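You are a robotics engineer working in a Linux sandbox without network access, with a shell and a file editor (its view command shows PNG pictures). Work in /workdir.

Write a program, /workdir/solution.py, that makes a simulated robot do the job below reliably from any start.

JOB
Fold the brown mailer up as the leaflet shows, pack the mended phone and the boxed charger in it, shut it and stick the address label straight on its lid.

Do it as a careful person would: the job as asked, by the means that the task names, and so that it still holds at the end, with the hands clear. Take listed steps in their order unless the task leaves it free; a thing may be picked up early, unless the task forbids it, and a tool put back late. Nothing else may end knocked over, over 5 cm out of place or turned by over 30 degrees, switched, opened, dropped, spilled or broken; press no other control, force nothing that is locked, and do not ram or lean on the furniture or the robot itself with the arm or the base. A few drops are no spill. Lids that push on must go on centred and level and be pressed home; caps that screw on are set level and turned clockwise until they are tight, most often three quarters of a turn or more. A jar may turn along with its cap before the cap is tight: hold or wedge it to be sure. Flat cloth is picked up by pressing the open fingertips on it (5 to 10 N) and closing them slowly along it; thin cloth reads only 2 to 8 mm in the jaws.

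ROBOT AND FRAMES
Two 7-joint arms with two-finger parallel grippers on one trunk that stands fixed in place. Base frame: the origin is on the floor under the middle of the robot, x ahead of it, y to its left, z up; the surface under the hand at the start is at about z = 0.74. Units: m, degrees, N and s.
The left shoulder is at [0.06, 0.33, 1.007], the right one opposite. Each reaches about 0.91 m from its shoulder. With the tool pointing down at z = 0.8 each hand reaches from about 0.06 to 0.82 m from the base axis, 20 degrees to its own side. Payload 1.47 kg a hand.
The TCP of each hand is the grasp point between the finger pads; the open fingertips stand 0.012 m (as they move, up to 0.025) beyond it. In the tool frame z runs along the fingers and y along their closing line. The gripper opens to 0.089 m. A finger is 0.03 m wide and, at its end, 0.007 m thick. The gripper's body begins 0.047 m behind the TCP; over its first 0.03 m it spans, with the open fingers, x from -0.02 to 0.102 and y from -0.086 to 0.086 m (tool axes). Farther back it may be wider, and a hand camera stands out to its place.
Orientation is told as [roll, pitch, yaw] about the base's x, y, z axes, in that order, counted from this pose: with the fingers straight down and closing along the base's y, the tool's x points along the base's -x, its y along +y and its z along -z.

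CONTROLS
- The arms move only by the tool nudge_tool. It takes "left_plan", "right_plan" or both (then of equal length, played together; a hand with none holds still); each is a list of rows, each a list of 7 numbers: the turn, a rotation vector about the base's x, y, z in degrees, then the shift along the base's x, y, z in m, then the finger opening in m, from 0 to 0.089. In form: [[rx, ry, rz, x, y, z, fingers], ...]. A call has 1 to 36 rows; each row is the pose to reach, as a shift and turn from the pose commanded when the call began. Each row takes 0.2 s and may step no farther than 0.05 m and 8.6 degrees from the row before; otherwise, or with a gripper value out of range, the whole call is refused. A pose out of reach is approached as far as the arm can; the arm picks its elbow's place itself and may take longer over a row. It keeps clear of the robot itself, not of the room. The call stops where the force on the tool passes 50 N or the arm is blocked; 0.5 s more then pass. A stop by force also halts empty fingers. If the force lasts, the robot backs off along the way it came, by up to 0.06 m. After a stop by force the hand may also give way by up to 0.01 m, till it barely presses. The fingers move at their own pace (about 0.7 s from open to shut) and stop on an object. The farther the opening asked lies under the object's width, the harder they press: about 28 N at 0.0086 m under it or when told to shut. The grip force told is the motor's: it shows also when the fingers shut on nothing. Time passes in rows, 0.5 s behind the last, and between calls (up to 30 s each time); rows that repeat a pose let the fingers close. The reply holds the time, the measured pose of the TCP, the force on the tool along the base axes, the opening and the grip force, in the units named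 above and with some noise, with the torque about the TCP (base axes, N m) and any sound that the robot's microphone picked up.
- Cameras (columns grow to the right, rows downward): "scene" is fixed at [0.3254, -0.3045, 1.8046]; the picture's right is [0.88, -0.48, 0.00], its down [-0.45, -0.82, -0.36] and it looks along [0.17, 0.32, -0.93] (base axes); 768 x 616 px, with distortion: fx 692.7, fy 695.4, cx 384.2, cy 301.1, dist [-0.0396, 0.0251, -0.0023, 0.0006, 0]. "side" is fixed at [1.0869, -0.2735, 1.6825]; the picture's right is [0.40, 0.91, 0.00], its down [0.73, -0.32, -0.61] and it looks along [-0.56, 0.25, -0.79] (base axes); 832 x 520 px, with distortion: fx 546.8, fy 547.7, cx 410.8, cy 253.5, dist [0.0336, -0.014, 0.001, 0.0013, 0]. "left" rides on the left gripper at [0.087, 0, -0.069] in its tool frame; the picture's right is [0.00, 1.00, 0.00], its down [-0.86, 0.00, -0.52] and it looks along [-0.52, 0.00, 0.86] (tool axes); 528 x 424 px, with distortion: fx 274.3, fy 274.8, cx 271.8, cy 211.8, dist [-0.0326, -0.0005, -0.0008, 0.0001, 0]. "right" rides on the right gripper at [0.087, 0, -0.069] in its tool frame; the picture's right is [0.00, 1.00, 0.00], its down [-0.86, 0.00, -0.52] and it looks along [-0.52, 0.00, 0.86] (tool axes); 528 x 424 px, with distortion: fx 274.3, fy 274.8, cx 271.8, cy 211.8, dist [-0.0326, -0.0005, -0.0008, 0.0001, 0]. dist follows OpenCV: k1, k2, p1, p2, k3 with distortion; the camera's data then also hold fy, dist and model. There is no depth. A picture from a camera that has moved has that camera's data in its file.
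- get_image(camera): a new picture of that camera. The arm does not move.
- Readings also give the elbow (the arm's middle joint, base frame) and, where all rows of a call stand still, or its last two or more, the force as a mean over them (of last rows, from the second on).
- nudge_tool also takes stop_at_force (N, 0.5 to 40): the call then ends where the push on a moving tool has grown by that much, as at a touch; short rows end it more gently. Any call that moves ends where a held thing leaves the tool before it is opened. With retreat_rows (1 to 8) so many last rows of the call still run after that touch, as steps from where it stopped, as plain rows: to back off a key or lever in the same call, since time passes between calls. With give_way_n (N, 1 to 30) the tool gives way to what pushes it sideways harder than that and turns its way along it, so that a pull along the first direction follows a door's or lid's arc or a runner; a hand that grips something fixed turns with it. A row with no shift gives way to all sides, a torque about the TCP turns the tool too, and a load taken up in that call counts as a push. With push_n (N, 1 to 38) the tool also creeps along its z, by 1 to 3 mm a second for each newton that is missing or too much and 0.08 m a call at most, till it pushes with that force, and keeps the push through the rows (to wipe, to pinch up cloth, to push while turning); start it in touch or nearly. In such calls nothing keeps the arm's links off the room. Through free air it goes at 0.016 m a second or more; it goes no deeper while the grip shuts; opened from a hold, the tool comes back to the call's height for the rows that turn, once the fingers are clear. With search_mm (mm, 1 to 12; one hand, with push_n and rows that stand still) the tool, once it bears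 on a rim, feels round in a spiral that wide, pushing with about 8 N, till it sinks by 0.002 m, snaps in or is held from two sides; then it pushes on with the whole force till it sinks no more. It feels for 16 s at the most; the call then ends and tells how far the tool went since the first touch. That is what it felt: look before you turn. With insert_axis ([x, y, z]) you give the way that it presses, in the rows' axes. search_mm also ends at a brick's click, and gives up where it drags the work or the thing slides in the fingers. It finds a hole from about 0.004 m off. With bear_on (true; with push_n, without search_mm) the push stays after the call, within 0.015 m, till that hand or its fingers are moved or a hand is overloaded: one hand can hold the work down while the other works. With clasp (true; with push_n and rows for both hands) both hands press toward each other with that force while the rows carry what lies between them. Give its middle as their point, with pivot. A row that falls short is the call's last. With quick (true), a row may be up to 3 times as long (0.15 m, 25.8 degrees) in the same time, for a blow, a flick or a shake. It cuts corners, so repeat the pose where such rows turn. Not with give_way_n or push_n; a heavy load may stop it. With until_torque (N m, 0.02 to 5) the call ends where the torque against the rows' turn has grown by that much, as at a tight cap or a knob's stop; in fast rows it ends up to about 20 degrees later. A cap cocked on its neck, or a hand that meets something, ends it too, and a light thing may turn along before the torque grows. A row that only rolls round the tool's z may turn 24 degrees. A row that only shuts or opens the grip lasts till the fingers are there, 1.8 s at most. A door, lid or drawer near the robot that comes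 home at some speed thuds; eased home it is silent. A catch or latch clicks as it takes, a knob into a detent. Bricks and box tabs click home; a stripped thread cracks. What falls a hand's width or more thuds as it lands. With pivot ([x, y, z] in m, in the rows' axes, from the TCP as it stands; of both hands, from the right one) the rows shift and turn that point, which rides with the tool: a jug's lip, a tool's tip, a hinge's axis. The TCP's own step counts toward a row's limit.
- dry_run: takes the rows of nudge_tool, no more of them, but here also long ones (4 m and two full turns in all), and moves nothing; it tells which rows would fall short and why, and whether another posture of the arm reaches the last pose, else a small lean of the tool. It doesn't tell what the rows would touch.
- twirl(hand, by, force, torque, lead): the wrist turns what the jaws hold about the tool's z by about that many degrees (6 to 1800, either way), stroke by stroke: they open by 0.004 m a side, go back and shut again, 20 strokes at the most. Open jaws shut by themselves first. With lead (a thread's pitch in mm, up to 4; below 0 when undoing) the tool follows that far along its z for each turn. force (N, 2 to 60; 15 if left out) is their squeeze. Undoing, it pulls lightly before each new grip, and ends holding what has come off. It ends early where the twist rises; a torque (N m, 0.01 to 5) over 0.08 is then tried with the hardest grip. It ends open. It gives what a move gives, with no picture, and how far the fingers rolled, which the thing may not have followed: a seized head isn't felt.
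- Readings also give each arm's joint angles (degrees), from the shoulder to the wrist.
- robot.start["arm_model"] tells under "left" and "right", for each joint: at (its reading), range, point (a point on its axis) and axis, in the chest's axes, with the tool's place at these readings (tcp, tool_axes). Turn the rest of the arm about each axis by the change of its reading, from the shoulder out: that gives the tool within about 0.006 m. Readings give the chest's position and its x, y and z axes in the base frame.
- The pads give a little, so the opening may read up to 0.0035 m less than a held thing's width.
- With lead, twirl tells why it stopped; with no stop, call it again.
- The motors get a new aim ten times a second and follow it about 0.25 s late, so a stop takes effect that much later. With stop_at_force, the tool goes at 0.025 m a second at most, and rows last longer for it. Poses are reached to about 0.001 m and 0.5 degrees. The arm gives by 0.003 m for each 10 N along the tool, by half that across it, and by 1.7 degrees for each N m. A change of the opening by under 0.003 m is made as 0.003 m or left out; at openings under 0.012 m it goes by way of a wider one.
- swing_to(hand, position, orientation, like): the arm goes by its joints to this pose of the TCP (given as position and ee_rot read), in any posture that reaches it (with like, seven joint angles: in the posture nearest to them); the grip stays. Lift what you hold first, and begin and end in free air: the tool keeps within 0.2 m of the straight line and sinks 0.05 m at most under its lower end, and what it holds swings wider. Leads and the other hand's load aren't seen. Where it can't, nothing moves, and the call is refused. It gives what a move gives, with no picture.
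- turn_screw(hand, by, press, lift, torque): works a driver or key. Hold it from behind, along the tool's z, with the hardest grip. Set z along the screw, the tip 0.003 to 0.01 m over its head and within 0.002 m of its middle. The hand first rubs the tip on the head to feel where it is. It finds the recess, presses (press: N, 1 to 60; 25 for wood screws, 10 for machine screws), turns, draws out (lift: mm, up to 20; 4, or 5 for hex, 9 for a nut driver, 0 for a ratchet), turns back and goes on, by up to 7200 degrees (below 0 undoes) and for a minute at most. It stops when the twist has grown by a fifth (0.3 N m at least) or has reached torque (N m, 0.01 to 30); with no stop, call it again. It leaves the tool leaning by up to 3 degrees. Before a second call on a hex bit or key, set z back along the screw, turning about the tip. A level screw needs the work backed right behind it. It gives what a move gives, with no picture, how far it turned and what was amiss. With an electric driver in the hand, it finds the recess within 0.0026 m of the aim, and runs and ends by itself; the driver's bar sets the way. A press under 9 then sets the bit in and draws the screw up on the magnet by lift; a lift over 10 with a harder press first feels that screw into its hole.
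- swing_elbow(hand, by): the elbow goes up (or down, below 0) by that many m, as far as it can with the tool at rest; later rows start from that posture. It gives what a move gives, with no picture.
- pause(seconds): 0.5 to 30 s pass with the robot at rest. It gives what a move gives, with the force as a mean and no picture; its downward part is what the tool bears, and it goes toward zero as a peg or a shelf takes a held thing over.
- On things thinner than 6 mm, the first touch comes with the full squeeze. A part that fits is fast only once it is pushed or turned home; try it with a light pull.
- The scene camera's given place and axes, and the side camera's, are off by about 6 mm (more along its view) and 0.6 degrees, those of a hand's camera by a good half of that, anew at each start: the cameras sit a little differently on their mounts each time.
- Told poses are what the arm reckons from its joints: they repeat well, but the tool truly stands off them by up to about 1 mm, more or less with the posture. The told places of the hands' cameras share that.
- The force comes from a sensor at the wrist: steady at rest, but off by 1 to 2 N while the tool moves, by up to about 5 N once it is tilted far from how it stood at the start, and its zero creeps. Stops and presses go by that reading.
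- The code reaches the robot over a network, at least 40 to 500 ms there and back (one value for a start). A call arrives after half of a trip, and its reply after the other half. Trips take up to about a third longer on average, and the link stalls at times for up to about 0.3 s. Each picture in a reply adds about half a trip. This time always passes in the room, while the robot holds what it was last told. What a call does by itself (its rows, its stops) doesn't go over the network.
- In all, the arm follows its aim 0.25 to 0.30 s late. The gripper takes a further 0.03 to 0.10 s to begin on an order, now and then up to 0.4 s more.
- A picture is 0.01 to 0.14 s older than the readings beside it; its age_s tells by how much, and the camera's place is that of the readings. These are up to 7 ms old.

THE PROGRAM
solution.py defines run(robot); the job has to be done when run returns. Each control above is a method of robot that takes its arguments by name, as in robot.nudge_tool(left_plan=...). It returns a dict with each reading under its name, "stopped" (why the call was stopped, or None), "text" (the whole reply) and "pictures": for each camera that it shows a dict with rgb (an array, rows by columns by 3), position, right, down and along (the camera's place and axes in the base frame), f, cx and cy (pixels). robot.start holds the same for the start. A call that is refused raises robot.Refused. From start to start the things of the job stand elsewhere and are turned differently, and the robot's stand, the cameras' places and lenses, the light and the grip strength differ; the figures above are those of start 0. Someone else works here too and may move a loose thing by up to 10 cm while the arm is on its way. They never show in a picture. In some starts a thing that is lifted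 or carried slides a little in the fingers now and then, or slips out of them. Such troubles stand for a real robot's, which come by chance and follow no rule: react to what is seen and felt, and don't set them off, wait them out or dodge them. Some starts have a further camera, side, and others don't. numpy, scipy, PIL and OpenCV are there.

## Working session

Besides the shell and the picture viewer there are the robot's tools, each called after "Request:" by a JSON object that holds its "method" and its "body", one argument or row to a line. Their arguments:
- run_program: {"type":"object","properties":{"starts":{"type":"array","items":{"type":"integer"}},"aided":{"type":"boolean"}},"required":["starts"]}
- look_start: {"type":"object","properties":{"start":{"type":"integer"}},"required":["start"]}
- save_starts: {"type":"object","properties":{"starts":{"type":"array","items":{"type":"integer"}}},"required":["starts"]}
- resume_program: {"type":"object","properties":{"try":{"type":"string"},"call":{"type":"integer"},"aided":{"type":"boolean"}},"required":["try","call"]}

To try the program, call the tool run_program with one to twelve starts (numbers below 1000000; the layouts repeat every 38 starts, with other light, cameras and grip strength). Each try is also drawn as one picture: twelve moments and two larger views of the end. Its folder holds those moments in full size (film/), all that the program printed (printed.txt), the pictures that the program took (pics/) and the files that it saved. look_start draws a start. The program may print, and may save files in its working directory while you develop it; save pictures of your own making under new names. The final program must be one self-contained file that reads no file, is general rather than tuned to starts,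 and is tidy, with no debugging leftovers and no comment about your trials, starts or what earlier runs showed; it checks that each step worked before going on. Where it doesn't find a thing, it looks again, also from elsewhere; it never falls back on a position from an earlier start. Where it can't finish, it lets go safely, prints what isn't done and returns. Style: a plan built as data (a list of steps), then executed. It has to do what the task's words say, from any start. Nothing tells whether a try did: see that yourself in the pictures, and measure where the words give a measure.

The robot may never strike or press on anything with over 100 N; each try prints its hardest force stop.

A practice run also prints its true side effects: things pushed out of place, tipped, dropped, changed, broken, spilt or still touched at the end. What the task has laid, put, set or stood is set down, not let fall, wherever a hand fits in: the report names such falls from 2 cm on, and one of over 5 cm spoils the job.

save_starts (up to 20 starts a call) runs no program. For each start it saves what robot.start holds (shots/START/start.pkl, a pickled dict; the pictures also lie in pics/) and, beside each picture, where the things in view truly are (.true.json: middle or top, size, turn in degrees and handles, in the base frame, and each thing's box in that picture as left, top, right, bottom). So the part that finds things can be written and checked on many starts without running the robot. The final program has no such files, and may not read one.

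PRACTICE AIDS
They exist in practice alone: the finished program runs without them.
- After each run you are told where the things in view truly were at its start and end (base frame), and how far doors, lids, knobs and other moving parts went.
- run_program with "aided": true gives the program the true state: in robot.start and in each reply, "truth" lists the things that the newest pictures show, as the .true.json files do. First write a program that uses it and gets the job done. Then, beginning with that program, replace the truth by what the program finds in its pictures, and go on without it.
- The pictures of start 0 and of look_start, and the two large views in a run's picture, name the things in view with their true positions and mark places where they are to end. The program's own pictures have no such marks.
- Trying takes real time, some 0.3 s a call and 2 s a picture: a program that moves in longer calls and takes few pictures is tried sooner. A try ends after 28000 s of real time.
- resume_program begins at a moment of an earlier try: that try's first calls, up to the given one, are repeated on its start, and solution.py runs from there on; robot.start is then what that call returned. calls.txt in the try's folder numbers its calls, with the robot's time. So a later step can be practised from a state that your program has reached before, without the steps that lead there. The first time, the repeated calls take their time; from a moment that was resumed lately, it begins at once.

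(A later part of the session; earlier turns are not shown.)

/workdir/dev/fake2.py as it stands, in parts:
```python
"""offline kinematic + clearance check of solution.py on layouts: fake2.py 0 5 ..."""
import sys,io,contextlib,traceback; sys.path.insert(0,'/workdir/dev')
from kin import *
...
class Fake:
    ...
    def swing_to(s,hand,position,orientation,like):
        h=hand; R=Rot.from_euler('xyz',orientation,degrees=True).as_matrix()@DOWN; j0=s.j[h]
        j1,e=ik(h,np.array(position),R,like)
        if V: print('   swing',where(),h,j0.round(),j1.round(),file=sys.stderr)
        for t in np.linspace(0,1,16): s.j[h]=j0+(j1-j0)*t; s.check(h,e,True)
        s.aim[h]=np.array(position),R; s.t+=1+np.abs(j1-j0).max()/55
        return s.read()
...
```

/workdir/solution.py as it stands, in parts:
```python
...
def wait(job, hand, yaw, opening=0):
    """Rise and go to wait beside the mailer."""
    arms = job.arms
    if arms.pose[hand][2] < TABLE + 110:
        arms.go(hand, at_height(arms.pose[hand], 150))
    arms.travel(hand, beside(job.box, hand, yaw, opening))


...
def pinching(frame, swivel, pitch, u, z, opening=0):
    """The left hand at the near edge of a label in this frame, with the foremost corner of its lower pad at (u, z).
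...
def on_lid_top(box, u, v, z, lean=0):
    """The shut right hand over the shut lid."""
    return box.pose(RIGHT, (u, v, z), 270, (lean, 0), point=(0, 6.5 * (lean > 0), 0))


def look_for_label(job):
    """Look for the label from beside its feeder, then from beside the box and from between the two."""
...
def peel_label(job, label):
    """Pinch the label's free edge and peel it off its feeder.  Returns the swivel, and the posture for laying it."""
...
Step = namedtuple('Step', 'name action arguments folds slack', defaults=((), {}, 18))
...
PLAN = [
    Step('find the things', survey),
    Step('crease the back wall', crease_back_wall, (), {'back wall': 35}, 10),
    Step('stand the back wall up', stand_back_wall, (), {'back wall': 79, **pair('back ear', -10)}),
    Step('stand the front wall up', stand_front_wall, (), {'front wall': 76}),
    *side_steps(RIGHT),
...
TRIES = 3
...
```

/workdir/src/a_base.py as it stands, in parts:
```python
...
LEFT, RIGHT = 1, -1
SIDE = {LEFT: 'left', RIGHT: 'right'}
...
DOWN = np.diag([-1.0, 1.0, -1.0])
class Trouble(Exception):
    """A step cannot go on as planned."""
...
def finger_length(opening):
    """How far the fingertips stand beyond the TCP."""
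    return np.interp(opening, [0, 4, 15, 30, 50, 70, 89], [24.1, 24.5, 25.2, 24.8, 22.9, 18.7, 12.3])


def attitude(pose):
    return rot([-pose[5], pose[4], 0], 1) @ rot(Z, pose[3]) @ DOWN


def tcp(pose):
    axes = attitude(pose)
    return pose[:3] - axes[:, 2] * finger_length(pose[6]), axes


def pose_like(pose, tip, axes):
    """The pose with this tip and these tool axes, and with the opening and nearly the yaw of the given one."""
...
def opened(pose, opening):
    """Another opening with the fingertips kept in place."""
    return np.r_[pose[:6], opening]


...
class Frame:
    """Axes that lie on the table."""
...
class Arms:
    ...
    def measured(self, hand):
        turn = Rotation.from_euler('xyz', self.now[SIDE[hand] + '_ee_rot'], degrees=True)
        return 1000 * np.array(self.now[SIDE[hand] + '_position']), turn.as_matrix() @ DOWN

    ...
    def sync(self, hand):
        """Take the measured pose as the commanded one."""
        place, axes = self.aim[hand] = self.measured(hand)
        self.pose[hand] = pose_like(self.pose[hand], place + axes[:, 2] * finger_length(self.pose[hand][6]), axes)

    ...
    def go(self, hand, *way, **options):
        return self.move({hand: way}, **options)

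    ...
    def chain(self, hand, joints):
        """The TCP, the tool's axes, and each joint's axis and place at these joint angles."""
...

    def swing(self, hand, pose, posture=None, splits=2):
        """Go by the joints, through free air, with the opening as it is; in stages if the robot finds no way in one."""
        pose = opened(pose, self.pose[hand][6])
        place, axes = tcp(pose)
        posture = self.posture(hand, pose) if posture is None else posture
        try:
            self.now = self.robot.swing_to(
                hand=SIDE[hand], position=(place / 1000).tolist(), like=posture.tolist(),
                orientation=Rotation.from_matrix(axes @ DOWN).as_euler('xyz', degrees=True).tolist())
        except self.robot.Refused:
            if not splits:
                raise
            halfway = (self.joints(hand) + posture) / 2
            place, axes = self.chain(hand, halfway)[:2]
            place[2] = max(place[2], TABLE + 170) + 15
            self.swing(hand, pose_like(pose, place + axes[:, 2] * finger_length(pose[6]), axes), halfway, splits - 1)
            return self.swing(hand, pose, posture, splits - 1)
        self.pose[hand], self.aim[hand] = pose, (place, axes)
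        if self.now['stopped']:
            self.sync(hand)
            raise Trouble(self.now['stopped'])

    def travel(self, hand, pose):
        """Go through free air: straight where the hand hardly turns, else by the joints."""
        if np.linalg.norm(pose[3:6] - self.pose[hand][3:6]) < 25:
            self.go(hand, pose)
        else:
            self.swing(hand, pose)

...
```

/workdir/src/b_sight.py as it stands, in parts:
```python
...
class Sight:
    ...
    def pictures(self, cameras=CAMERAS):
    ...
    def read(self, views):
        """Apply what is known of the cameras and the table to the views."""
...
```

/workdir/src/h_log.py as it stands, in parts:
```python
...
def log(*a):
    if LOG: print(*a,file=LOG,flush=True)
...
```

```bash
cd /workdir; cat dev/edlib.py; cat > /tmp/e1.py <<'EOF'
import sys; sys.path.insert(0,'/workdir/dev')
s=open('/workdir/src/a_base.py').read()
a=s.index("    def swing(self, hand, pose, posture=None, splits=2):")
b=s.index("    def travel(self, hand, pose):")
s=s[:a]+'''    def swing(self, hand, pose, posture=None):
        """Go by the joints, through free air, with the opening as it is."""
        pose = opened(pose, self.pose[hand][6])
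        place, axes = tcp(pose)
        posture = self.posture(hand, pose) if posture is None else posture
        try:
            self.now = self.robot.swing_to(
                hand=SIDE[hand], position=(place / 1000).tolist(), like=posture.tolist(),
                orientation=Rotation.from_matrix(axes @ DOWN).as_euler('xyz', degrees=True).tolist())
        except self.robot.Refused:
            self.walk(hand, pose, posture)
        self.pose[hand], self.aim[hand] = pose, (place, axes)
        if self.now['stopped'] or np.linalg.norm(self.measured(hand)[0] - place) > 25:
            self.sync(hand)
            raise Trouble(self.now['stopped'] or 'the hand has not come to its place')

    def walk(self, hand, pose, posture):
        """Lead the tool by rows along the way that the joints would take it, but hardly lower than its ends."""
        way, lowest = [self.pose[hand]], min(pose[2], self.pose[hand][2]) - 25
        for joints in np.linspace(self.joints(hand), posture, 17)[1:-1]:
            place, axes = self.chain(hand, joints)[:2]
            tip = place + axes[:, 2] * finger_length(pose[6])
            way.append(pose_like(way[-1], np.maximum(tip, (-np.inf, -np.inf, lowest)), axes))
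        self.go(hand, *way[1:], pose_like(way[-1], pose[:3], attitude(pose)), dwell=1)

'''+s[b:]
open('/workdir/src/a_base.py','w').write(s)
EOF
python3 /tmp/e1.py
cat > dev/trial_label.py <<'EOF'

def trial(job):
    arms=job.arms; job.sight.box=Frame(490,-24,1.5)
    arms.travel(RIGHT, on_lid_top(job.box, 60, 190, 170, 20))
    wait(job, LEFT, 180)
    swivel,lay=peel_label(job,look_for_label(job))
    log('before',arms.joints(LEFT).round())
    arms.swing(LEFT, pinching(job.box, swivel, 40, -10, 160), lay)
    log('after',arms.joints(LEFT).round(),arms.now['left_elbow'])
    arms.go(LEFT, pinching(job.box, swivel, 40, -4, 92), step=10, dwell=1)
    job.note('near'); log(arms.joints(LEFT).round())
    job.sight.pictures()
    arms.go(LEFT, pinching(job.box, swivel, 40, -10, 160), step=10, dwell=1)
PLAN[1:]=[Step('trial',trial)]; TRIES=1
EOF
src/mk h_log.py; cat dev/trial_label.py >> solution.py; cat src/b_sight.py
```

```text
import re
s='';p=''
def load(path):
    global s,p
    p=path if path.startswith('/') else '/workdir/src/'+path; s=open(p).read()
def save(): open(p,'w').write(s)
def between(a,b,new):
    global s
    i=s.index(a); j=s.index(b,i); s=s[:i]+new+s[j:]
def rep(a,b):
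    global s
    assert s.count(a)>=1,a
    s=s.replace(a,b)
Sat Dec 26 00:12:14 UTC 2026
# ---------------------------------------------------------------- pictures

CAMERAS = 'scene', 'left', 'right'
HUES = np.float32([(0.2, 0.4, 0.2), (1, -1, 0), (0, 1, -1)]).T
BALL = np.array([d / np.linalg.norm(d) for d in itertools.product((-1, 0, 1), repeat=3) if any(d)])


def finger_clouds(arms, hand):
    """Clouds of points whose hulls cover the pads and links of a hand's fingers."""
    (place, axes), half = arms.measured(hand), arms.opening(hand) / 2
    pad, link = ((-2, 2), (9, 2), (16, -12), (16, -42), (-2, -42)), ((2, -32), (20, -32), (52, -60), (-half, -72))
    return [place + np.array([(x, side * (half + y), finger_length(2 * half) + z) for x in (-17, 17) for y, z in part]) @ axes.T
            for side in (1, -1) for part in (pad, link)]


def arm_clouds(arms, hand):
    """Clouds of points whose hulls cover an arm down to the body of its hand."""
    place, axes, hinges, (_, shoulder, upper, elbow, wrist, _, _) = arms.chain(hand, arms.joints(hand))
    fore = wrist + hinges[4] * ((elbow - wrist) @ hinges[4])
    top, flange, left, right, back, camera = place + np.array([
        (0, 0, -270), (0, 0, -130), (0, 30, -78), (0, -30, -78), (-40, 0, -105), (90, 0, -90)]) @ axes.T
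    bulge = hand * 65 * hinges[5]
    rods = ((shoulder, upper, 75), (upper, elbow + hand * 45 * hinges[3], 80), (elbow, fore, 75), (fore, wrist, 65),
            ((fore + wrist + bulge) / 2, wrist + bulge, 55), (wrist, top, 60), (top, flange, 52), (left, right, 45), (back, camera, 30))
    return [(np.linspace(a, b, 4)[:, None] + radius * BALL).reshape(-1, 3) for a, b, radius in rods]


def grown(mask, pixels):
    return cv2.dilate(mask.astype(np.uint8), np.ones((2 * pixels + 1,) * 2, np.uint8)) > 0


def sample(image, pixels):
    return ndimage.map_coordinates(image, [pixels[..., 1], pixels[..., 0]], output=float, order=1)


class View:
    """One picture without its distortion, and its camera's place."""

    def __init__(self, camera, picture, hidden):
        self.camera, self.f, self.centre = camera, picture['f'], np.array([picture['cx'], picture['cy']])
        lens, self.lens = [np.array([[self.f, 0, self.centre[0]], [0, fy, self.centre[1]], [0, 0, 1]])
                           for fy in (picture.get('fy', self.f), self.f)]
        rgb = cv2.undistort(np.ascontiguousarray(picture['rgb'], np.uint8), lens, np.array(picture.get('dist', [0.0] * 5), float), None, self.lens)
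        self.rgb = cv2.GaussianBlur(rgb.astype(np.float32), (0, 0), 0.7) + 3
        self.told = 1000 * np.array(picture['position']), np.array([picture[axis] for axis in ('right', 'down', 'along')])
        self.correct(np.zeros(6))
        self.free = ~self.cover(hidden)

    def correct(self, error):
        """Set the camera off from its told place by this shift and turn in its own axes."""
        eye, axes = self.told
        self.eye, self.axes = eye + error[:3] @ axes, rot(error[3:], 1).T @ axes

    def project(self, points):
        local = (points - self.eye) @ self.axes.T
        return self.centre + self.f * local[..., :2] / np.maximum(local[..., 2:], 10), local[..., 2]

    def cover(self, clouds):
        """The pixels within the hulls of these clouds of points."""
        mask = np.zeros(self.rgb.shape[:2], np.uint8)
        for cloud in clouds:
            pixels, depth = self.project(cloud)
            if np.sum(depth > 10) > 2:
                cv2.fillConvexPoly(mask, cv2.convexHull((8 * pixels[depth > 10]).astype(np.int32)), 1, shift=3)
        return mask > 0

    def weigh(self, table, ground, board):
        """Rate each pixel from bare table (0) to card (1); plain pixels are those with nothing but table behind the card."""
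        self.colours = self.rgb / table
        self.card = np.clip(np.log(self.colours[..., 0] / self.colours[..., 2]) / 0.55, -0.1, 1.2)
        self.plain = self.free & self.cover([ground]) & ~self.cover(board)

    def silhouette(self, mailer):
        """Which contour points of the mailer border on the background; the points, their normals, and both in the picture."""
        points, normals = mailer.contours(self.eye)
        pixels, depth = self.project(points)
        across = normals @ self.axes[:2].T
        across *= (self.f / np.maximum(depth, 10) / np.sum(across ** 2, axis=1))[:, None]
        outward = across / np.linalg.norm(across, axis=1)[:, None]
        mask = self.cover(mailer.slabs()).astype(np.float32)
        inner, near, far = (sample(mask, pixels + k * outward) for k in (-2.5, 2, 6))
        kept = np.flatnonzero((depth > 30) & (inner > 0.5) & (near < 0.5) & (far < 0.5))
        return kept, points[kept], normals[kept], pixels[kept], across[kept]

    def edges(self, mailer, reach):
        """The plain points of the silhouette, and how far outward of each the card is seen to end (nan: nowhere within reach)."""
        kept, points, normals, pixels, across = self.silhouette(mailer)
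        scale = np.linalg.norm(across, axis=1)
        steps = np.arange(-40, 41)
        lines = pixels[:, None] + steps[:, None] * (across / scale[:, None])[:, None]
        plain = ndimage.minimum_filter1d(sample(self.plain.astype(np.float32), lines), 7) > 0.9
        fall = -5 * ndimage.gaussian_filter1d(sample(self.card, lines), 1.6, order=1)
        off = np.abs(steps) / (2 + reach * scale[:, None])
        peaks = plain & (off < 1) & (fall > 0.35) & (fall == ndimage.maximum_filter1d(fall, 5))
        best = np.clip(np.argmax(peaks * (np.minimum(fall, 0.8) + 0.5 - 0.5 * off), axis=1), 1, len(steps) - 2)
        before, top, after = (fall[np.arange(len(best)), best + k] for k in (-1, 0, 1))
        found = (steps[best] + (after - before) / np.maximum(4 * top - 2 * before - 2 * after, 1e-6)) / scale
        found[~peaks.any(axis=1)] = np.nan
        usable = plain[:, len(steps) // 2]
        return kept[usable], points[usable], normals[usable], found[usable], np.hypot(1, 0.8 / scale[usable])

    def plan(self, frame, size, z, scale):
        """The colours and the free pixels of a level patch round the frame, with rows along its u and columns along its v."""
        corner = frame.place((scale / 2 - size[0] / 2, scale / 2 - size[1] / 2, z))
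        warp = self.lens @ self.axes @ np.c_[scale * frame.axes[:, 1], scale * frame.axes[:, 0], corner - self.eye]
        shape = round(size[1] / scale), round(size[0] / scale)
        rows, columns = np.ogrid[:shape[1], :shape[0]]
        colours, free = (cv2.warpPerspective(image, warp, shape, flags=cv2.INTER_LINEAR | cv2.WARP_INVERSE_MAP)
                         for image in (self.colours, self.free.astype(np.float32)))
        return colours, (free > 0.9) & (warp[2, 0] * columns + warp[2, 1] * rows + warp[2, 2] > 30)


def table_colour(views):
    """The colour of the table in one camera: that of the least red of its brighter pixels."""
    ground = ROOM.place(outline_points(rectangle(490, 740, -450, 450), 25))
    pixels = np.concatenate([view.rgb[view.free & view.cover([ground])] for view in views])
    pixels = pixels[pixels[:, 1] > 0.6 * np.median(pixels[:, 1])]
    redness = pixels[:, 0] / pixels[:, 2]
    return np.median(pixels[redness < np.percentile(redness, 45)], axis=0)


def table_edge(views):
    """The x at which all the views show a straight change of colour."""
    size, contrasts = (420, 700), []
    for view in views:
        colours, free = view.plan(Frame(400, 0, 0), size, 0, 1)
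        change = np.linalg.norm(ndimage.gaussian_filter1d(np.log(colours + 0.05), 1.5, axis=0, order=1), axis=2)
        free = ndimage.minimum_filter1d(free, 11, axis=0)
        contrasts.append(np.sum(np.minimum(change, 0.04) * free, axis=1) / (free.sum(axis=1) + 100))
    contrast = np.sum(contrasts, axis=0)
    return 400.5 - size[0] / 2 + np.argmax(ndimage.gaussian_filter1d(contrast - ndimage.median_filter(contrast, 31), 1))


def scan(views, frame, folds, reach, turn):
    """The place within this reach and turn of the frame where the mailer's silhouette fits the views best."""
    shifts = np.array([(x, y, 0) for x, y in itertools.product(np.arange(-reach, reach + 1, 10), repeat=2)])
    yaws = frame.yaw + np.arange(-turn, turn + 1, 5)
    scores = np.zeros((len(yaws), len(shifts)))
    for view in views:
        _, points, normals, _, _ = (part[::3] for part in view.silhouette(Mailer(frame, folds)))
        probes, signs = frame.local(np.r_[points - 9 * normals, points + 9 * normals]), np.repeat([1, -1], len(points))
        rating = np.pad((np.clip(view.card, 0, 1) - 0.5) * view.plain, 1)
        for score, yaw in zip(scores, yaws):
            pixels, _ = view.project(Frame(frame.x, frame.y, yaw).place(probes) + shifts[:, None])
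            columns, rows = (np.clip(pixels[..., k] + 1.5, 0, rating.shape[1 - k] - 1).astype(int) for k in (0, 1))
            score += rating[rows, columns] @ signs
    best_yaw, best_shift = np.unravel_index(np.argmax(scores), scores.shape)
    return Frame(*(frame.origin + shifts[best_shift])[:2], yaws[best_yaw])


Fit = namedtuple('Fit', 'frame folds errors seen matched')


def fit(views, frame, folds, errors, loose_cameras=False):
    """Fit the mailer's place and creases, and if asked the cameras' errors, to the edges of the card in the views."""
    start = np.r_[frame.x, frame.y, frame.yaw, [folds[name] for name in CREASES], np.ravel(errors)]
    firm = [folds[name] == 0 or 87 <= folds[name] <= 91 for name in CREASES]
    camera_spread = np.repeat([6, 0.6, 3, 0.35, 3, 0.35], 3)
    spread = np.r_[8, 8, 3, np.where(firm, 2, 5) * (0.01 if loose_cameras else 1), camera_spread * (1 if loose_cameras else 0.01)]

    def unpacked(state):
        return Frame(*state[:3]), dict(zip(CREASES, state[3:-18])), state[-18:].reshape(3, 6)

    state = start
    for reach in (16, 10, 5, 3) + (3, 3) * loose_cameras:
        frame, folds, errors = unpacked(state)
        mailer, slopes, offs, noises = Mailer(frame, folds), [], [], []
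        for view in views:
            camera = CAMERAS.index(view.camera)
            view.correct(errors[camera])
            kept, points, normals, off, noise = view.edges(mailer, reach)

            def turning(axis, pivot):
                return np.radians(np.sum(normals * np.cross(axis, points - pivot), axis=1))

            slope = np.zeros((len(kept), len(state)))
            slope[:, :3] = np.c_[normals[:, :2], turning(Z, frame.origin)]
            slope[:, 3:-18] = np.transpose([turning(*hinge) for hinge in mailer.hinges[1:]]) * Mailer.RIDES_ON[kept]
            slope[:, -18:][:, 6 * camera:6 * camera + 6] = -np.c_[normals @ view.axes.T, np.transpose([turning(axis, view.eye) for axis in view.axes])]
            slopes.append(slope), offs.append(off), noises.append(noise)
        slope, off, noise = map(np.concatenate, (slopes, offs, noises))
        seen, found = len(off), np.isfinite(off)
        slope, off, noise, change = slope[found], off[found], noise[found], np.zeros(len(state))
        for width in (1, 0.7, 0.5, 0.4):
            weight = (1 + ((off - slope @ change) / (width * reach + noise)) ** 2) ** -2 / (2 * noise) ** 2
            change = np.linalg.solve((slope.T * weight) @ slope + np.diag(spread ** -2), (slope.T * weight) @ off + (start - state) / spread ** 2)
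        state = state + change
    return Fit(*unpacked(state), seen, int(np.sum(np.abs(off - slope @ change) < 1.5 * noise)))


def mismatch(views, found):
    """The area in mm² where the views show card and the fitted mailer has none, or the other way round."""
    area = 0
    for view in views:
        pixel = np.linalg.norm(found.frame.place(50 * Z) - view.eye) / view.f
        mask, margin = view.cover(Mailer(found.frame, found.folds).slabs()), 1 + round(2.5 / pixel)
        wrong = (view.card > 0.7) & ~grown(mask, margin) | (view.card < 0.3) & ~grown(~mask, margin)
        area += pixel ** 2 * np.sum(view.plain & wrong)
    return area


def likeness(colours, free, pattern):
    """For each place of the pattern in the picture: how alike the two are in form and contrast, and what share is free."""
    def means(image):
        rows, columns = pattern.shape[:2]
        return cv2.blur(image, (columns, rows), anchor=(0, 0))[:1 - rows, :1 - columns]

    image, pattern = colours @ HUES, (pattern - pattern.mean(axis=(0, 1))) @ HUES
    shared = cv2.matchTemplate(image, pattern, cv2.TM_CCORR) / pattern[..., 0].size
    spread = np.sum(means(image ** 2) - means(image) ** 2 + np.mean(pattern ** 2, axis=(0, 1)), axis=2)
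    return 2 * shared / spread, means(free.astype(np.float32))


def spot(views, thing, around, z, surround, reach, turn):
    """The place within this reach and turn of the frame where a thing's top at height z fits the views best, and how well."""
    for scale, yaw_step in ((4 if reach > 130 else 2.5, 7.5), (1.5, 2), (0.7, 0.5)):
        pattern, border, best = painted(thing, surround, scale), int(reach / scale), (-1, around)
        size = (np.array(pattern.shape[:2]) + 2 * border) * scale
        for yaw in around.yaw + np.arange(-turn, turn + 0.1, yaw_step):
            frame, total, weights = Frame(around.x, around.y, yaw), 0, 0.1
            for view in views:
                alike, share = likeness(*view.plan(frame, size, z, scale), pattern)
                weight = share ** 6 * view.f / np.linalg.norm(frame.place(z * Z) - view.eye)
                total, weights = total + weight * alike, weights + weight
            scores = total / weights
            if scores.max() > best[0]:
                shift = (np.array(np.unravel_index(np.argmax(scores), scores.shape)) - border) * scale
                best = scores.max(), Frame(*frame.place((*shift, 0))[:2], yaw)
        (score, around), reach, turn = best, 2.5 * scale, yaw_step * 0.8
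    return around, score


class Sight:
    """Finds the things and follows the mailer, with the scene camera and the two on the hands."""

    def __init__(self, robot, arms):
        self.robot, self.arms = robot, arms
        self.errors, self.table = np.zeros((3, 6)), {}
        self.box, self.edge, self.places = Frame(510, 0, 0), 270, {}
        self.expected = self.folds = dict.fromkeys(CREASES, 0)

    def pictures(self, cameras=CAMERAS):
        views = []
        for camera in cameras:
            picture = self.robot.get_image(camera=camera)['pictures'][camera]
            hidden = [cloud for hand in SIDE for cloud in finger_clouds(self.arms, hand)
                      + (arm_clouds(self.arms, hand) if SIDE[hand] != camera else [])]
            views.append(View(camera, picture, hidden))
        return views

    def read(self, views):
        """Apply what is known of the cameras and the table to the views."""
        ground = ROOM.place(outline_points(rectangle(self.edge + 5, self.edge + 540, -540, 540), 25))
        board = [place.place(np.r_[outline_points(rectangle(-u, u, -v, v), 25), outline_points(rectangle(-u, u, -v, v), 25, top)])
                 for place, (u, v), top in self.obstacles() if top < 40]
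        for view in views:
            view.correct(self.errors[CAMERAS.index(view.camera)])
            view.weigh(self.table[view.camera], ground, board)
        return views

    def obstacles(self):
        """What stands on the table: its place, half its length and width, and its height."""
        return [(place, np.array(THINGS[name].size[:2]) / 2 + 1, THINGS[name].size[2] + self.ground(name, place)[0])
                for name, place in self.places.items()]

    def in_mailer(self, place):
        return np.all(np.abs(self.box.local(place.origin)[:2]) < (45, 80))

    def ground(self, name, place):
        """How high above the table a thing at this place lies, and the colour round it."""
        if name in ('board', 'feeder'):
            return 0, BARE
        if name == 'label':
            return (65.5, BROWN) if self.in_mailer(place) else (75, np.average([SLATE, BARE], axis=0, weights=(3, 1)))
        if self.in_mailer(place):
            return CARD + THINGS['phone'].size[2] * (name == 'charger'), SHADE
        size = np.array(THINGS['board'].size)
        if np.all(np.abs(self.places['board'].local(place.origin)[:2]) < size[:2] / 2 + 12):
            return size[2], np.average([YELLOW, BARE], axis=0, weights=(2, 1))
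        return 0, BARE

    def locate(self, views, name, around, reach, turn):
        """Search for a thing within this reach and turn of a frame.  Tells whether it is there."""
        thing, (foot, surround) = THINGS[name], self.ground(name, around)
        place, alike = spot(views, thing, around, foot + thing.size[2], surround, reach, turn)
        there = alike > thing.alike * (0.7 if surround is SHADE else 1)
        if there:
            self.places[name] = place
        return there

    def survey(self, views):
        """Find the table's edge, the flat blank and the other things; the blank also trues up the cameras."""
        self.table = {camera: table_colour([view for view in views if view.camera == camera]) for camera in CAMERAS}
        self.errors, self.places, self.edge = np.zeros((3, 6)), {}, 270
        self.edge = table_edge(self.read(views))
        found = fit(views, scan(self.read(views), Frame(510, 0, 0), self.folds, 200, 85), self.folds, self.errors, True)
        if found.matched < max(200, 0.65 * found.seen):
            raise Trouble('the flat mailer is not in sight')
        self.box, self.errors = found.frame, found.errors
        self.edge = table_edge(self.read(views))
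        for name, around, reach, turn in (('board', Frame(600, -300, 0), 280, 180), ('feeder', Frame(600, 300, 0), 280, 60),
                                          ('phone', None, 190, 180), ('charger', None, 190, 180)):
            if not self.locate(views, name, around or self.places['board'], reach, turn):
                raise Trouble(f'the {name} is not in sight')

    def on_feeder(self):
        """Where the feeder offers its label."""
        feeder = self.places['feeder']
        return Frame(*feeder.place((-47, 0, 0))[:2], feeder.yaw)

    def find(self, name):
        """Look for the phone, the charger or the label: where it was, in or on the mailer, then all round."""
        views = self.read(self.pictures())
        if name == 'label':
            self.locate(views, 'feeder', self.places['feeder'], 125, 30)
            searches = (self.on_feeder(), 12, 8), (self.box, 45, 45)
        else:
            searches = (self.places[name], 125, 180), (self.box, 55, 180), (Frame(self.box.x + 100, self.box.y - 200, 0), 330, 180)
        return self.places[name] if any(self.locate(views, name, *search) for search in searches) else None

    def track(self, folds, finished=True):
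        """Follow the mailer, whose creases may have gone all or part of the way to these angles.  Tells whether it was seen."""
        views = self.read(self.pictures())
        doubts = {1: 0 if finished else 200, 0.7: 600, 0.4: 200, 0: 100} if folds else {0: 0}
        guesses = [{name: angle + share * (folds.get(name, angle) - angle) for name, angle in self.expected.items()}
                   for share in doubts]

        def likeliest(frame):
            fits = [fit(views, frame, guess, self.errors) for guess in guesses]
            best = np.argmin([mismatch(views, found) + doubt for found, doubt in zip(fits, doubts.values())])
            return fits[best], guesses[best]

        found, guess = likeliest(self.box)
        if found.matched < 0.8 * found.seen:
            moved = likeliest(scan(views, self.box, guess, 130, 45))
            if moved[0].matched > 1.2 * found.matched + 5:
                found, guess = moved
        if found.matched <= 0.35 * found.seen:
            return False
        self.box, self.folds, self.expected = found.frame, found.folds, guess
        return True
```

Request:
{"method": "run_program", "body": {
  "starts": [38,67,47,57],
  "aided": true
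}}

```text
start 38: the program ran to its end; ended at 72 s after 44 calls; force stops 0; side effects: post label is still touched; picture: runs/092_start38/film.png
truly, at the start (base frame, m): brown mailer middle [0.498, 0.043, 0.741], turned -123.0 degrees; mended phone middle [0.64, -0.377, 0.754], turned -178.0 degrees; brown mailer inside top [0.501, 0.041, 0.743], turned -123.0 degrees; boxed charger middle [0.636, -0.26, 0.756], turned -178.0 degrees; address label middle [0.502, 0.331, 0.815], turned -96.0 degrees; brown mailer front wall middle [0.429, 0.088, 0.741], turned to 0.0 degrees (shut 90.0, open 0.0); brown mailer left front ear middle [0.492, 0.181, 0.741], turned to -0.0 degrees (shut 90.0, open 0.0); brown mailer left outer wall middle [0.565, 0.147, 0.741], turned to -0.0 degrees (shut 90.0, open 0.0); brown mailer left wall top middle [0.584, 0.175, 0.741], turned to -0.0 degrees (shut 90.0, open 0.0); label feeder middle [0.562, 0.324, 0.777], turned -96.0 degrees; brown mailer right front ear middle [0.369, -0.007, 0.741], turned to -0.0 degrees (shut 90.0, open 0.0); brown mailer left inner wall middle [0.602, 0.203, 0.741], turned to -0.0 degrees (shut 90.0, open 0.0); brown mailer back wall middle [0.567, -0.002, 0.741], turned to -0.0 degrees (shut 90.0, open 0.0); brown mailer left back ear middle [0.627, 0.094, 0.741], turned to 0.0 degrees (shut 90.0, open 0.0); brown mailer right outer wall middle [0.43, -0.061, 0.741], turned to -0.0 degrees (shut 90.0, open 0.0); brown mailer right wall top middle [0.412, -0.089, 0.741], turned to -0.0 degrees (shut 90.0, open 0.0)
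truly, at the end (base frame, m): brown mailer middle [0.498, 0.043, 0.741], turned -123.0 degrees; mended phone middle [0.64, -0.377, 0.754], turned -178.0 degrees; brown mailer inside top [0.501, 0.041, 0.743], turned -123.0 degrees; boxed charger middle [0.636, -0.26, 0.756], turned -178.0 degrees; address label middle [0.489, -0.023, 0.891], turned -90.0 degrees; brown mailer right outer wall middle [0.43, -0.061, 0.741], turned to -0.0 degrees (shut 90.0, open 0.0); brown mailer right front ear middle [0.369, -0.007, 0.741], turned to -0.0 degrees (shut 90.0, open 0.0); brown mailer right wall top middle [0.412, -0.089, 0.741], turned to -0.0 degrees (shut 90.0, open 0.0); brown mailer right back ear middle [0.504, -0.095, 0.741], turned to 0.0 degrees (shut 90.0, open 0.0); brown mailer front wall middle [0.429, 0.088, 0.741], turned to 0.0 degrees (shut 90.0, open 0.0); brown mailer back wall middle [0.567, -0.002, 0.741], turned to -0.0 degrees (shut 90.0, open 0.0); brown mailer right lid wing middle [0.577, -0.133, 0.741], turned to 0.0 degrees (shut 90.0, open 0.0); brown mailer right inner wall middle [0.394, -0.117, 0.741], turned to -0.0 degrees (shut 90.0, open 0.0); yellow job board middle [0.638, -0.322, 0.743], turned -178.0 degrees; brown mailer lid middle [0.634, -0.045, 0.741], turned to -0.0 degrees (shut 90.0, open 0.0); brown mailer left outer wall middle [0.565, 0.147, 0.741], turned to -0.0 degrees (shut 90.0, open 0.0)
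truly, parts that move: brown mailer front wall turns from 90 (shut) to 0 (open) degrees: 0 at the start, 0 to 0 on the way, 0 at the end; brown mailer left front ear turns from 90 (shut) to 0 (open) degrees: -0 at the start, -0 to -0 on the way, -0 at the end; brown mailer left outer wall turns from 90 (shut) to 0 (open) degrees: -0 at the start, -0 to -0 on the way, -0 at the end; brown mailer left wall top turns from 90 (shut) to 0 (open) degrees: -0 at the start, -0 to -0 on the way, -0 at the end; brown mailer right front ear turns from 90 (shut) to 0 (open) degrees: -0 at the start, -0 to -0 on the way, -0 at the end; brown mailer left inner wall turns from 90 (shut) to 0 (open) degrees: -0 at the start, -0 to -0 on the way, -0 at the end; brown mailer back wall turns from 90 (shut) to 0 (open) degrees: -0 at the start, -0 to -0 on the way, -0 at the end; brown mailer left back ear turns from 90 (shut) to 0 (open) degrees: 0 at the start, 0 to 0 on the way, 0 at the end
find the things: done
trial: done

start 67: the program ran to its end; ended at 73 s after 44 calls; force stops 0; side effects: post label is still touched; picture: runs/092_start67/film.png
truly, at the start (base frame, m): brown mailer middle [0.535, 0.073, 0.741], turned -145.0 degrees; mended phone middle [0.611, -0.294, 0.754], turned -66.0 degrees; brown mailer inside top [0.537, 0.07, 0.743], turned -145.0 degrees; boxed charger middle [0.504, -0.341, 0.756], turned -66.0 degrees; address label middle [0.51, 0.375, 0.815], turned -94.0 degrees; brown mailer right lid wing middle [0.543, -0.12, 0.741], turned to 0.0 degrees (shut 90.0, open 0.0); brown mailer right back ear middle [0.489, -0.057, 0.741], turned to 0.0 degrees (shut 90.0, open 0.0); brown mailer right inner wall middle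 [0.379, -0.036, 0.741], turned to -0.0 degrees (shut 90.0, open 0.0); yellow job board middle [0.561, -0.316, 0.743], turned -66.0 degrees; brown mailer right wall top middle [0.406, -0.017, 0.741], turned to -0.0 degrees (shut 90.0, open 0.0); brown mailer right front ear middle [0.397, 0.075, 0.741], turned to -0.0 degrees (shut 90.0, open 0.0); brown mailer right outer wall middle [0.433, 0.002, 0.741], turned to -0.0 degrees (shut 90.0, open 0.0); brown mailer front wall middle [0.488, 0.14, 0.741], turned to 0.0 degrees (shut 90.0, open 0.0); brown mailer lid middle [0.628, -0.06, 0.741], turned to -0.0 degrees (shut 90.0, open 0.0); brown mailer tuck flap middle [0.672, -0.123, 0.741], turned to -0.0 degrees (shut 90.0, open 0.0); brown mailer back wall middle [0.582, 0.006, 0.741], turned to -0.0 degrees (shut 90.0, open 0.0)
truly, at the end (base frame, m): brown mailer middle [0.535, 0.073, 0.741], turned -145.0 degrees; mended phone middle [0.611, -0.294, 0.754], turned -66.0 degrees; brown mailer inside top [0.537, 0.07, 0.743], turned -145.0 degrees; boxed charger middle [0.504, -0.341, 0.756], turned -66.0 degrees; address label middle [0.493, -0.024, 0.887], turned -88.0 degrees; brown mailer right outer wall middle [0.433, 0.002, 0.741], turned to -0.0 degrees (shut 90.0, open 0.0); brown mailer right wall top middle [0.406, -0.017, 0.741], turned to -0.0 degrees (shut 90.0, open 0.0); brown mailer right back ear middle [0.489, -0.057, 0.741], turned to 0.0 degrees (shut 90.0, open 0.0); brown mailer right inner wall middle [0.379, -0.036, 0.741], turned to -0.0 degrees (shut 90.0, open 0.0); brown mailer right front ear middle [0.397, 0.075, 0.741], turned to -0.0 degrees (shut 90.0, open 0.0); brown mailer back wall middle [0.582, 0.006, 0.741], turned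 to -0.0 degrees (shut 90.0, open 0.0); brown mailer right lid wing middle [0.543, -0.12, 0.741], turned to 0.0 degrees (shut 90.0, open 0.0); yellow job board middle [0.561, -0.316, 0.743], turned -66.0 degrees; brown mailer front wall middle [0.488, 0.14, 0.741], turned to 0.0 degrees (shut 90.0, open 0.0); brown mailer tuck flap middle [0.672, -0.123, 0.741], turned to -0.0 degrees (shut 90.0, open 0.0); brown mailer lid middle [0.628, -0.06, 0.741], turned to -0.0 degrees (shut 90.0, open 0.0)
truly, parts that move: brown mailer right lid wing turns from 90 (shut) to 0 (open) degrees: 0 at the start, 0 to 0 on the way, 0 at the end; brown mailer right back ear turns from 90 (shut) to 0 (open) degrees: 0 at the start, 0 to 0 on the way, 0 at the end; brown mailer right inner wall turns from 90 (shut) to 0 (open) degrees: -0 at the start, -0 to -0 on the way, -0 at the end; brown mailer right wall top turns from 90 (shut) to 0 (open) degrees: -0 at the start, -0 to -0 on the way, -0 at the end; brown mailer right front ear turns from 90 (shut) to 0 (open) degrees: -0 at the start, -0 to -0 on the way, -0 at the end; brown mailer right outer wall turns from 90 (shut) to 0 (open) degrees: -0 at the start, -0 to -0 on the way, -0 at the end; brown mailer front wall turns from 90 (shut) to 0 (open) degrees: 0 at the start, 0 to 0 on the way, 0 at the end; brown mailer lid turns from 90 (shut) to 0 (open) degrees: -0 at the start, -0 to -0 on the way, -0 at the end
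find the things: done
trial: done

start 47: the program ran to its end; ended at 73 s after 44 calls; force stops 0; side effects: post label is still touched; picture: runs/092_start47/film.png
truly, at the start (base frame, m): brown mailer middle [0.434, 0.051, 0.741], turned -116.0 degrees; mended phone middle [0.481, -0.378, 0.754], turned 155.0 degrees; brown mailer inside top [0.438, 0.049, 0.743], turned -116.0 degrees; boxed charger middle [0.53, -0.271, 0.756], turned 155.0 degrees; address label middle [0.431, 0.402, 0.815], turned -108.0 degrees; yellow job board middle [0.504, -0.328, 0.743], turned 155.0 degrees; brown mailer left front ear middle [0.41, 0.187, 0.741], turned to -0.0 degrees (shut 90.0, open 0.0); brown mailer right lid wing middle [0.535, -0.114, 0.741], turned to 0.0 degrees (shut 90.0, open 0.0); brown mailer right back ear middle [0.458, -0.085, 0.741], turned to 0.0 degrees (shut 90.0, open 0.0); brown mailer left outer wall middle [0.488, 0.163, 0.741], turned to -0.0 degrees (shut 90.0, open 0.0); brown mailer right inner wall middle [0.351, -0.121, 0.741], turned to -0.0 degrees (shut 90.0, open 0.0); brown mailer left wall top middle [0.502, 0.193, 0.741], turned to -0.0 degrees (shut 90.0, open 0.0); brown mailer right wall top middle [0.366, -0.091, 0.741], turned to -0.0 degrees (shut 90.0, open 0.0); brown mailer left inner wall middle [0.517, 0.223, 0.741], turned to -0.0 degrees (shut 90.0, open 0.0); brown mailer front wall middle [0.36, 0.086, 0.741], turned to 0.0 degrees (shut 90.0, open 0.0); brown mailer right outer wall middle [0.38, -0.061, 0.741], turned to -0.0 degrees (shut 90.0, open 0.0)
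truly, at the end (base frame, m): brown mailer middle [0.434, 0.051, 0.741], turned -116.0 degrees; mended phone middle [0.481, -0.378, 0.754], turned 155.0 degrees; brown mailer inside top [0.438, 0.049, 0.743], turned -116.0 degrees; boxed charger middle [0.53, -0.271, 0.756], turned 155.0 degrees; address label middle [0.492, -0.024, 0.889], turned -89.0 degrees; brown mailer back wall middle [0.508, 0.015, 0.741], turned to -0.0 degrees (shut 90.0, open 0.0); brown mailer right back ear middle [0.458, -0.085, 0.741], turned to 0.0 degrees (shut 90.0, open 0.0); brown mailer right outer wall middle [0.38, -0.061, 0.741], turned to -0.0 degrees (shut 90.0, open 0.0); brown mailer lid middle [0.58, -0.02, 0.741], turned to -0.0 degrees (shut 90.0, open 0.0); brown mailer right wall top middle [0.366, -0.091, 0.741], turned to -0.0 degrees (shut 90.0, open 0.0); brown mailer right lid wing middle [0.535, -0.114, 0.741], turned to 0.0 degrees (shut 90.0, open 0.0); brown mailer front wall middle [0.36, 0.086, 0.741], turned to 0.0 degrees (shut 90.0, open 0.0); brown mailer right front ear middle [0.313, -0.016, 0.741], turned to -0.0 degrees (shut 90.0, open 0.0); yellow job board middle [0.504, -0.328, 0.743], turned 155.0 degrees; brown mailer right inner wall middle [0.351, -0.121, 0.741], turned to -0.0 degrees (shut 90.0, open 0.0); brown mailer left back ear middle [0.555, 0.117, 0.741], turned to 0.0 degrees (shut 90.0, open 0.0)
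truly, parts that move: brown mailer left front ear turns from 90 (shut) to 0 (open) degrees: -0 at the start, -0 to -0 on the way, -0 at the end; brown mailer right lid wing turns from 90 (shut) to 0 (open) degrees: 0 at the start, 0 to 0 on the way, 0 at the end; brown mailer right back ear turns from 90 (shut) to 0 (open) degrees: 0 at the start, 0 to 0 on the way, 0 at the end; brown mailer left outer wall turns from 90 (shut) to 0 (open) degrees: -0 at the start, -0 to -0 on the way, -0 at the end; brown mailer right inner wall turns from 90 (shut) to 0 (open) degrees: -0 at the start, -0 to -0 on the way, -0 at the end; brown mailer left wall top turns from 90 (shut) to 0 (open) degrees: -0 at the start, -0 to -0 on the way, -0 at the end; brown mailer right wall top turns from 90 (shut) to 0 (open) degrees: -0 at the start, -0 to -0 on the way, -0 at the end; brown mailer left inner wall turns from 90 (shut) to 0 (open) degrees: -0 at the start, -0 to -0 on the way, -0 at the end
find the things: done
trial: done

start 57: the program ran to its end; ended at 91 s after 44 calls; force stops 0; side effects: post label is still touched; picture: runs/092_start57/film.png
truly, at the start (base frame, m): brown mailer middle [0.496, 0.056, 0.741], turned -87.0 degrees; mended phone middle [0.534, -0.335, 0.754], turned 56.0 degrees; brown mailer inside top [0.5, 0.056, 0.743], turned -87.0 degrees; boxed charger middle [0.632, -0.399, 0.756], turned 56.0 degrees; address label middle [0.567, 0.328, 0.815], turned -102.0 degrees; yellow job board middle [0.58, -0.365, 0.743], turned 56.0 degrees; brown mailer left front ear middle [0.409, 0.163, 0.741], turned to -0.0 degrees (shut 90.0, open 0.0); brown mailer left outer wall middle [0.489, 0.179, 0.741], turned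 to -0.0 degrees (shut 90.0, open 0.0); brown mailer left wall top middle [0.487, 0.213, 0.741], turned to -0.0 degrees (shut 90.0, open 0.0); brown mailer left inner wall middle [0.485, 0.246, 0.741], turned to -0.0 degrees (shut 90.0, open 0.0); brown mailer front wall middle [0.415, 0.051, 0.741], turned to 0.0 degrees (shut 90.0, open 0.0); brown mailer left back ear middle [0.57, 0.173, 0.741], turned to 0.0 degrees (shut 90.0, open 0.0); brown mailer right inner wall middle [0.508, -0.135, 0.741], turned to -0.0 degrees (shut 90.0, open 0.0); brown mailer back wall middle [0.578, 0.06, 0.741], turned to -0.0 degrees (shut 90.0, open 0.0); brown mailer right wall top middle [0.506, -0.102, 0.741], turned to -0.0 degrees (shut 90.0, open 0.0); label feeder middle [0.626, 0.315, 0.777], turned -102.0 degrees
truly, at the end (base frame, m): brown mailer middle [0.496, 0.056, 0.741], turned -87.0 degrees; mended phone middle [0.534, -0.335, 0.754], turned 56.0 degrees; brown mailer inside top [0.5, 0.056, 0.743], turned -87.0 degrees; boxed charger middle [0.632, -0.399, 0.756], turned 56.0 degrees; address label middle [0.493, -0.024, 0.893], turned -90.0 degrees; brown mailer front wall middle [0.415, 0.051, 0.741], turned to 0.0 degrees (shut 90.0, open 0.0); brown mailer right front ear middle [0.423, -0.062, 0.741], turned to -0.0 degrees (shut 90.0, open 0.0); brown mailer right outer wall middle [0.504, -0.068, 0.741], turned to -0.0 degrees (shut 90.0, open 0.0); brown mailer right wall top middle [0.506, -0.102, 0.741], turned to -0.0 degrees (shut 90.0, open 0.0); brown mailer right inner wall middle [0.508, -0.135, 0.741], turned to -0.0 degrees (shut 90.0, open 0.0); brown mailer back wall middle [0.578, 0.06, 0.741], turned to -0.0 degrees (shut 90.0, open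 0.0); brown mailer right back ear middle [0.583, -0.052, 0.741], turned to 0.0 degrees (shut 90.0, open 0.0); brown mailer left front ear middle [0.409, 0.163, 0.741], turned to -0.0 degrees (shut 90.0, open 0.0); yellow job board middle [0.58, -0.365, 0.743], turned 56.0 degrees; brown mailer left outer wall middle [0.489, 0.179, 0.741], turned to -0.0 degrees (shut 90.0, open 0.0); brown mailer left back ear middle [0.57, 0.173, 0.741], turned to 0.0 degrees (shut 90.0, open 0.0)
truly, parts that move: brown mailer left front ear turns from 90 (shut) to 0 (open) degrees: -0 at the start, -0 to -0 on the way, -0 at the end; brown mailer left outer wall turns from 90 (shut) to 0 (open) degrees: -0 at the start, -0 to -0 on the way, -0 at the end; brown mailer left wall top turns from 90 (shut) to 0 (open) degrees: -0 at the start, -0 to -0 on the way, -0 at the end; brown mailer left inner wall turns from 90 (shut) to 0 (open) degrees: -0 at the start, -0 to -0 on the way, -0 at the end; brown mailer front wall turns from 90 (shut) to 0 (open) degrees: 0 at the start, 0 to 0 on the way, 0 at the end; brown mailer left back ear turns from 90 (shut) to 0 (open) degrees: 0 at the start, 0 to 0 on the way, 0 at the end; brown mailer right inner wall turns from 90 (shut) to 0 (open) degrees: -0 at the start, -0 to -0 on the way, -0 at the end; brown mailer back wall turns from 90 (shut) to 0 (open) degrees: -0 at the start, -0 to -0 on the way, -0 at the end
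find the things: done
trial: done
```

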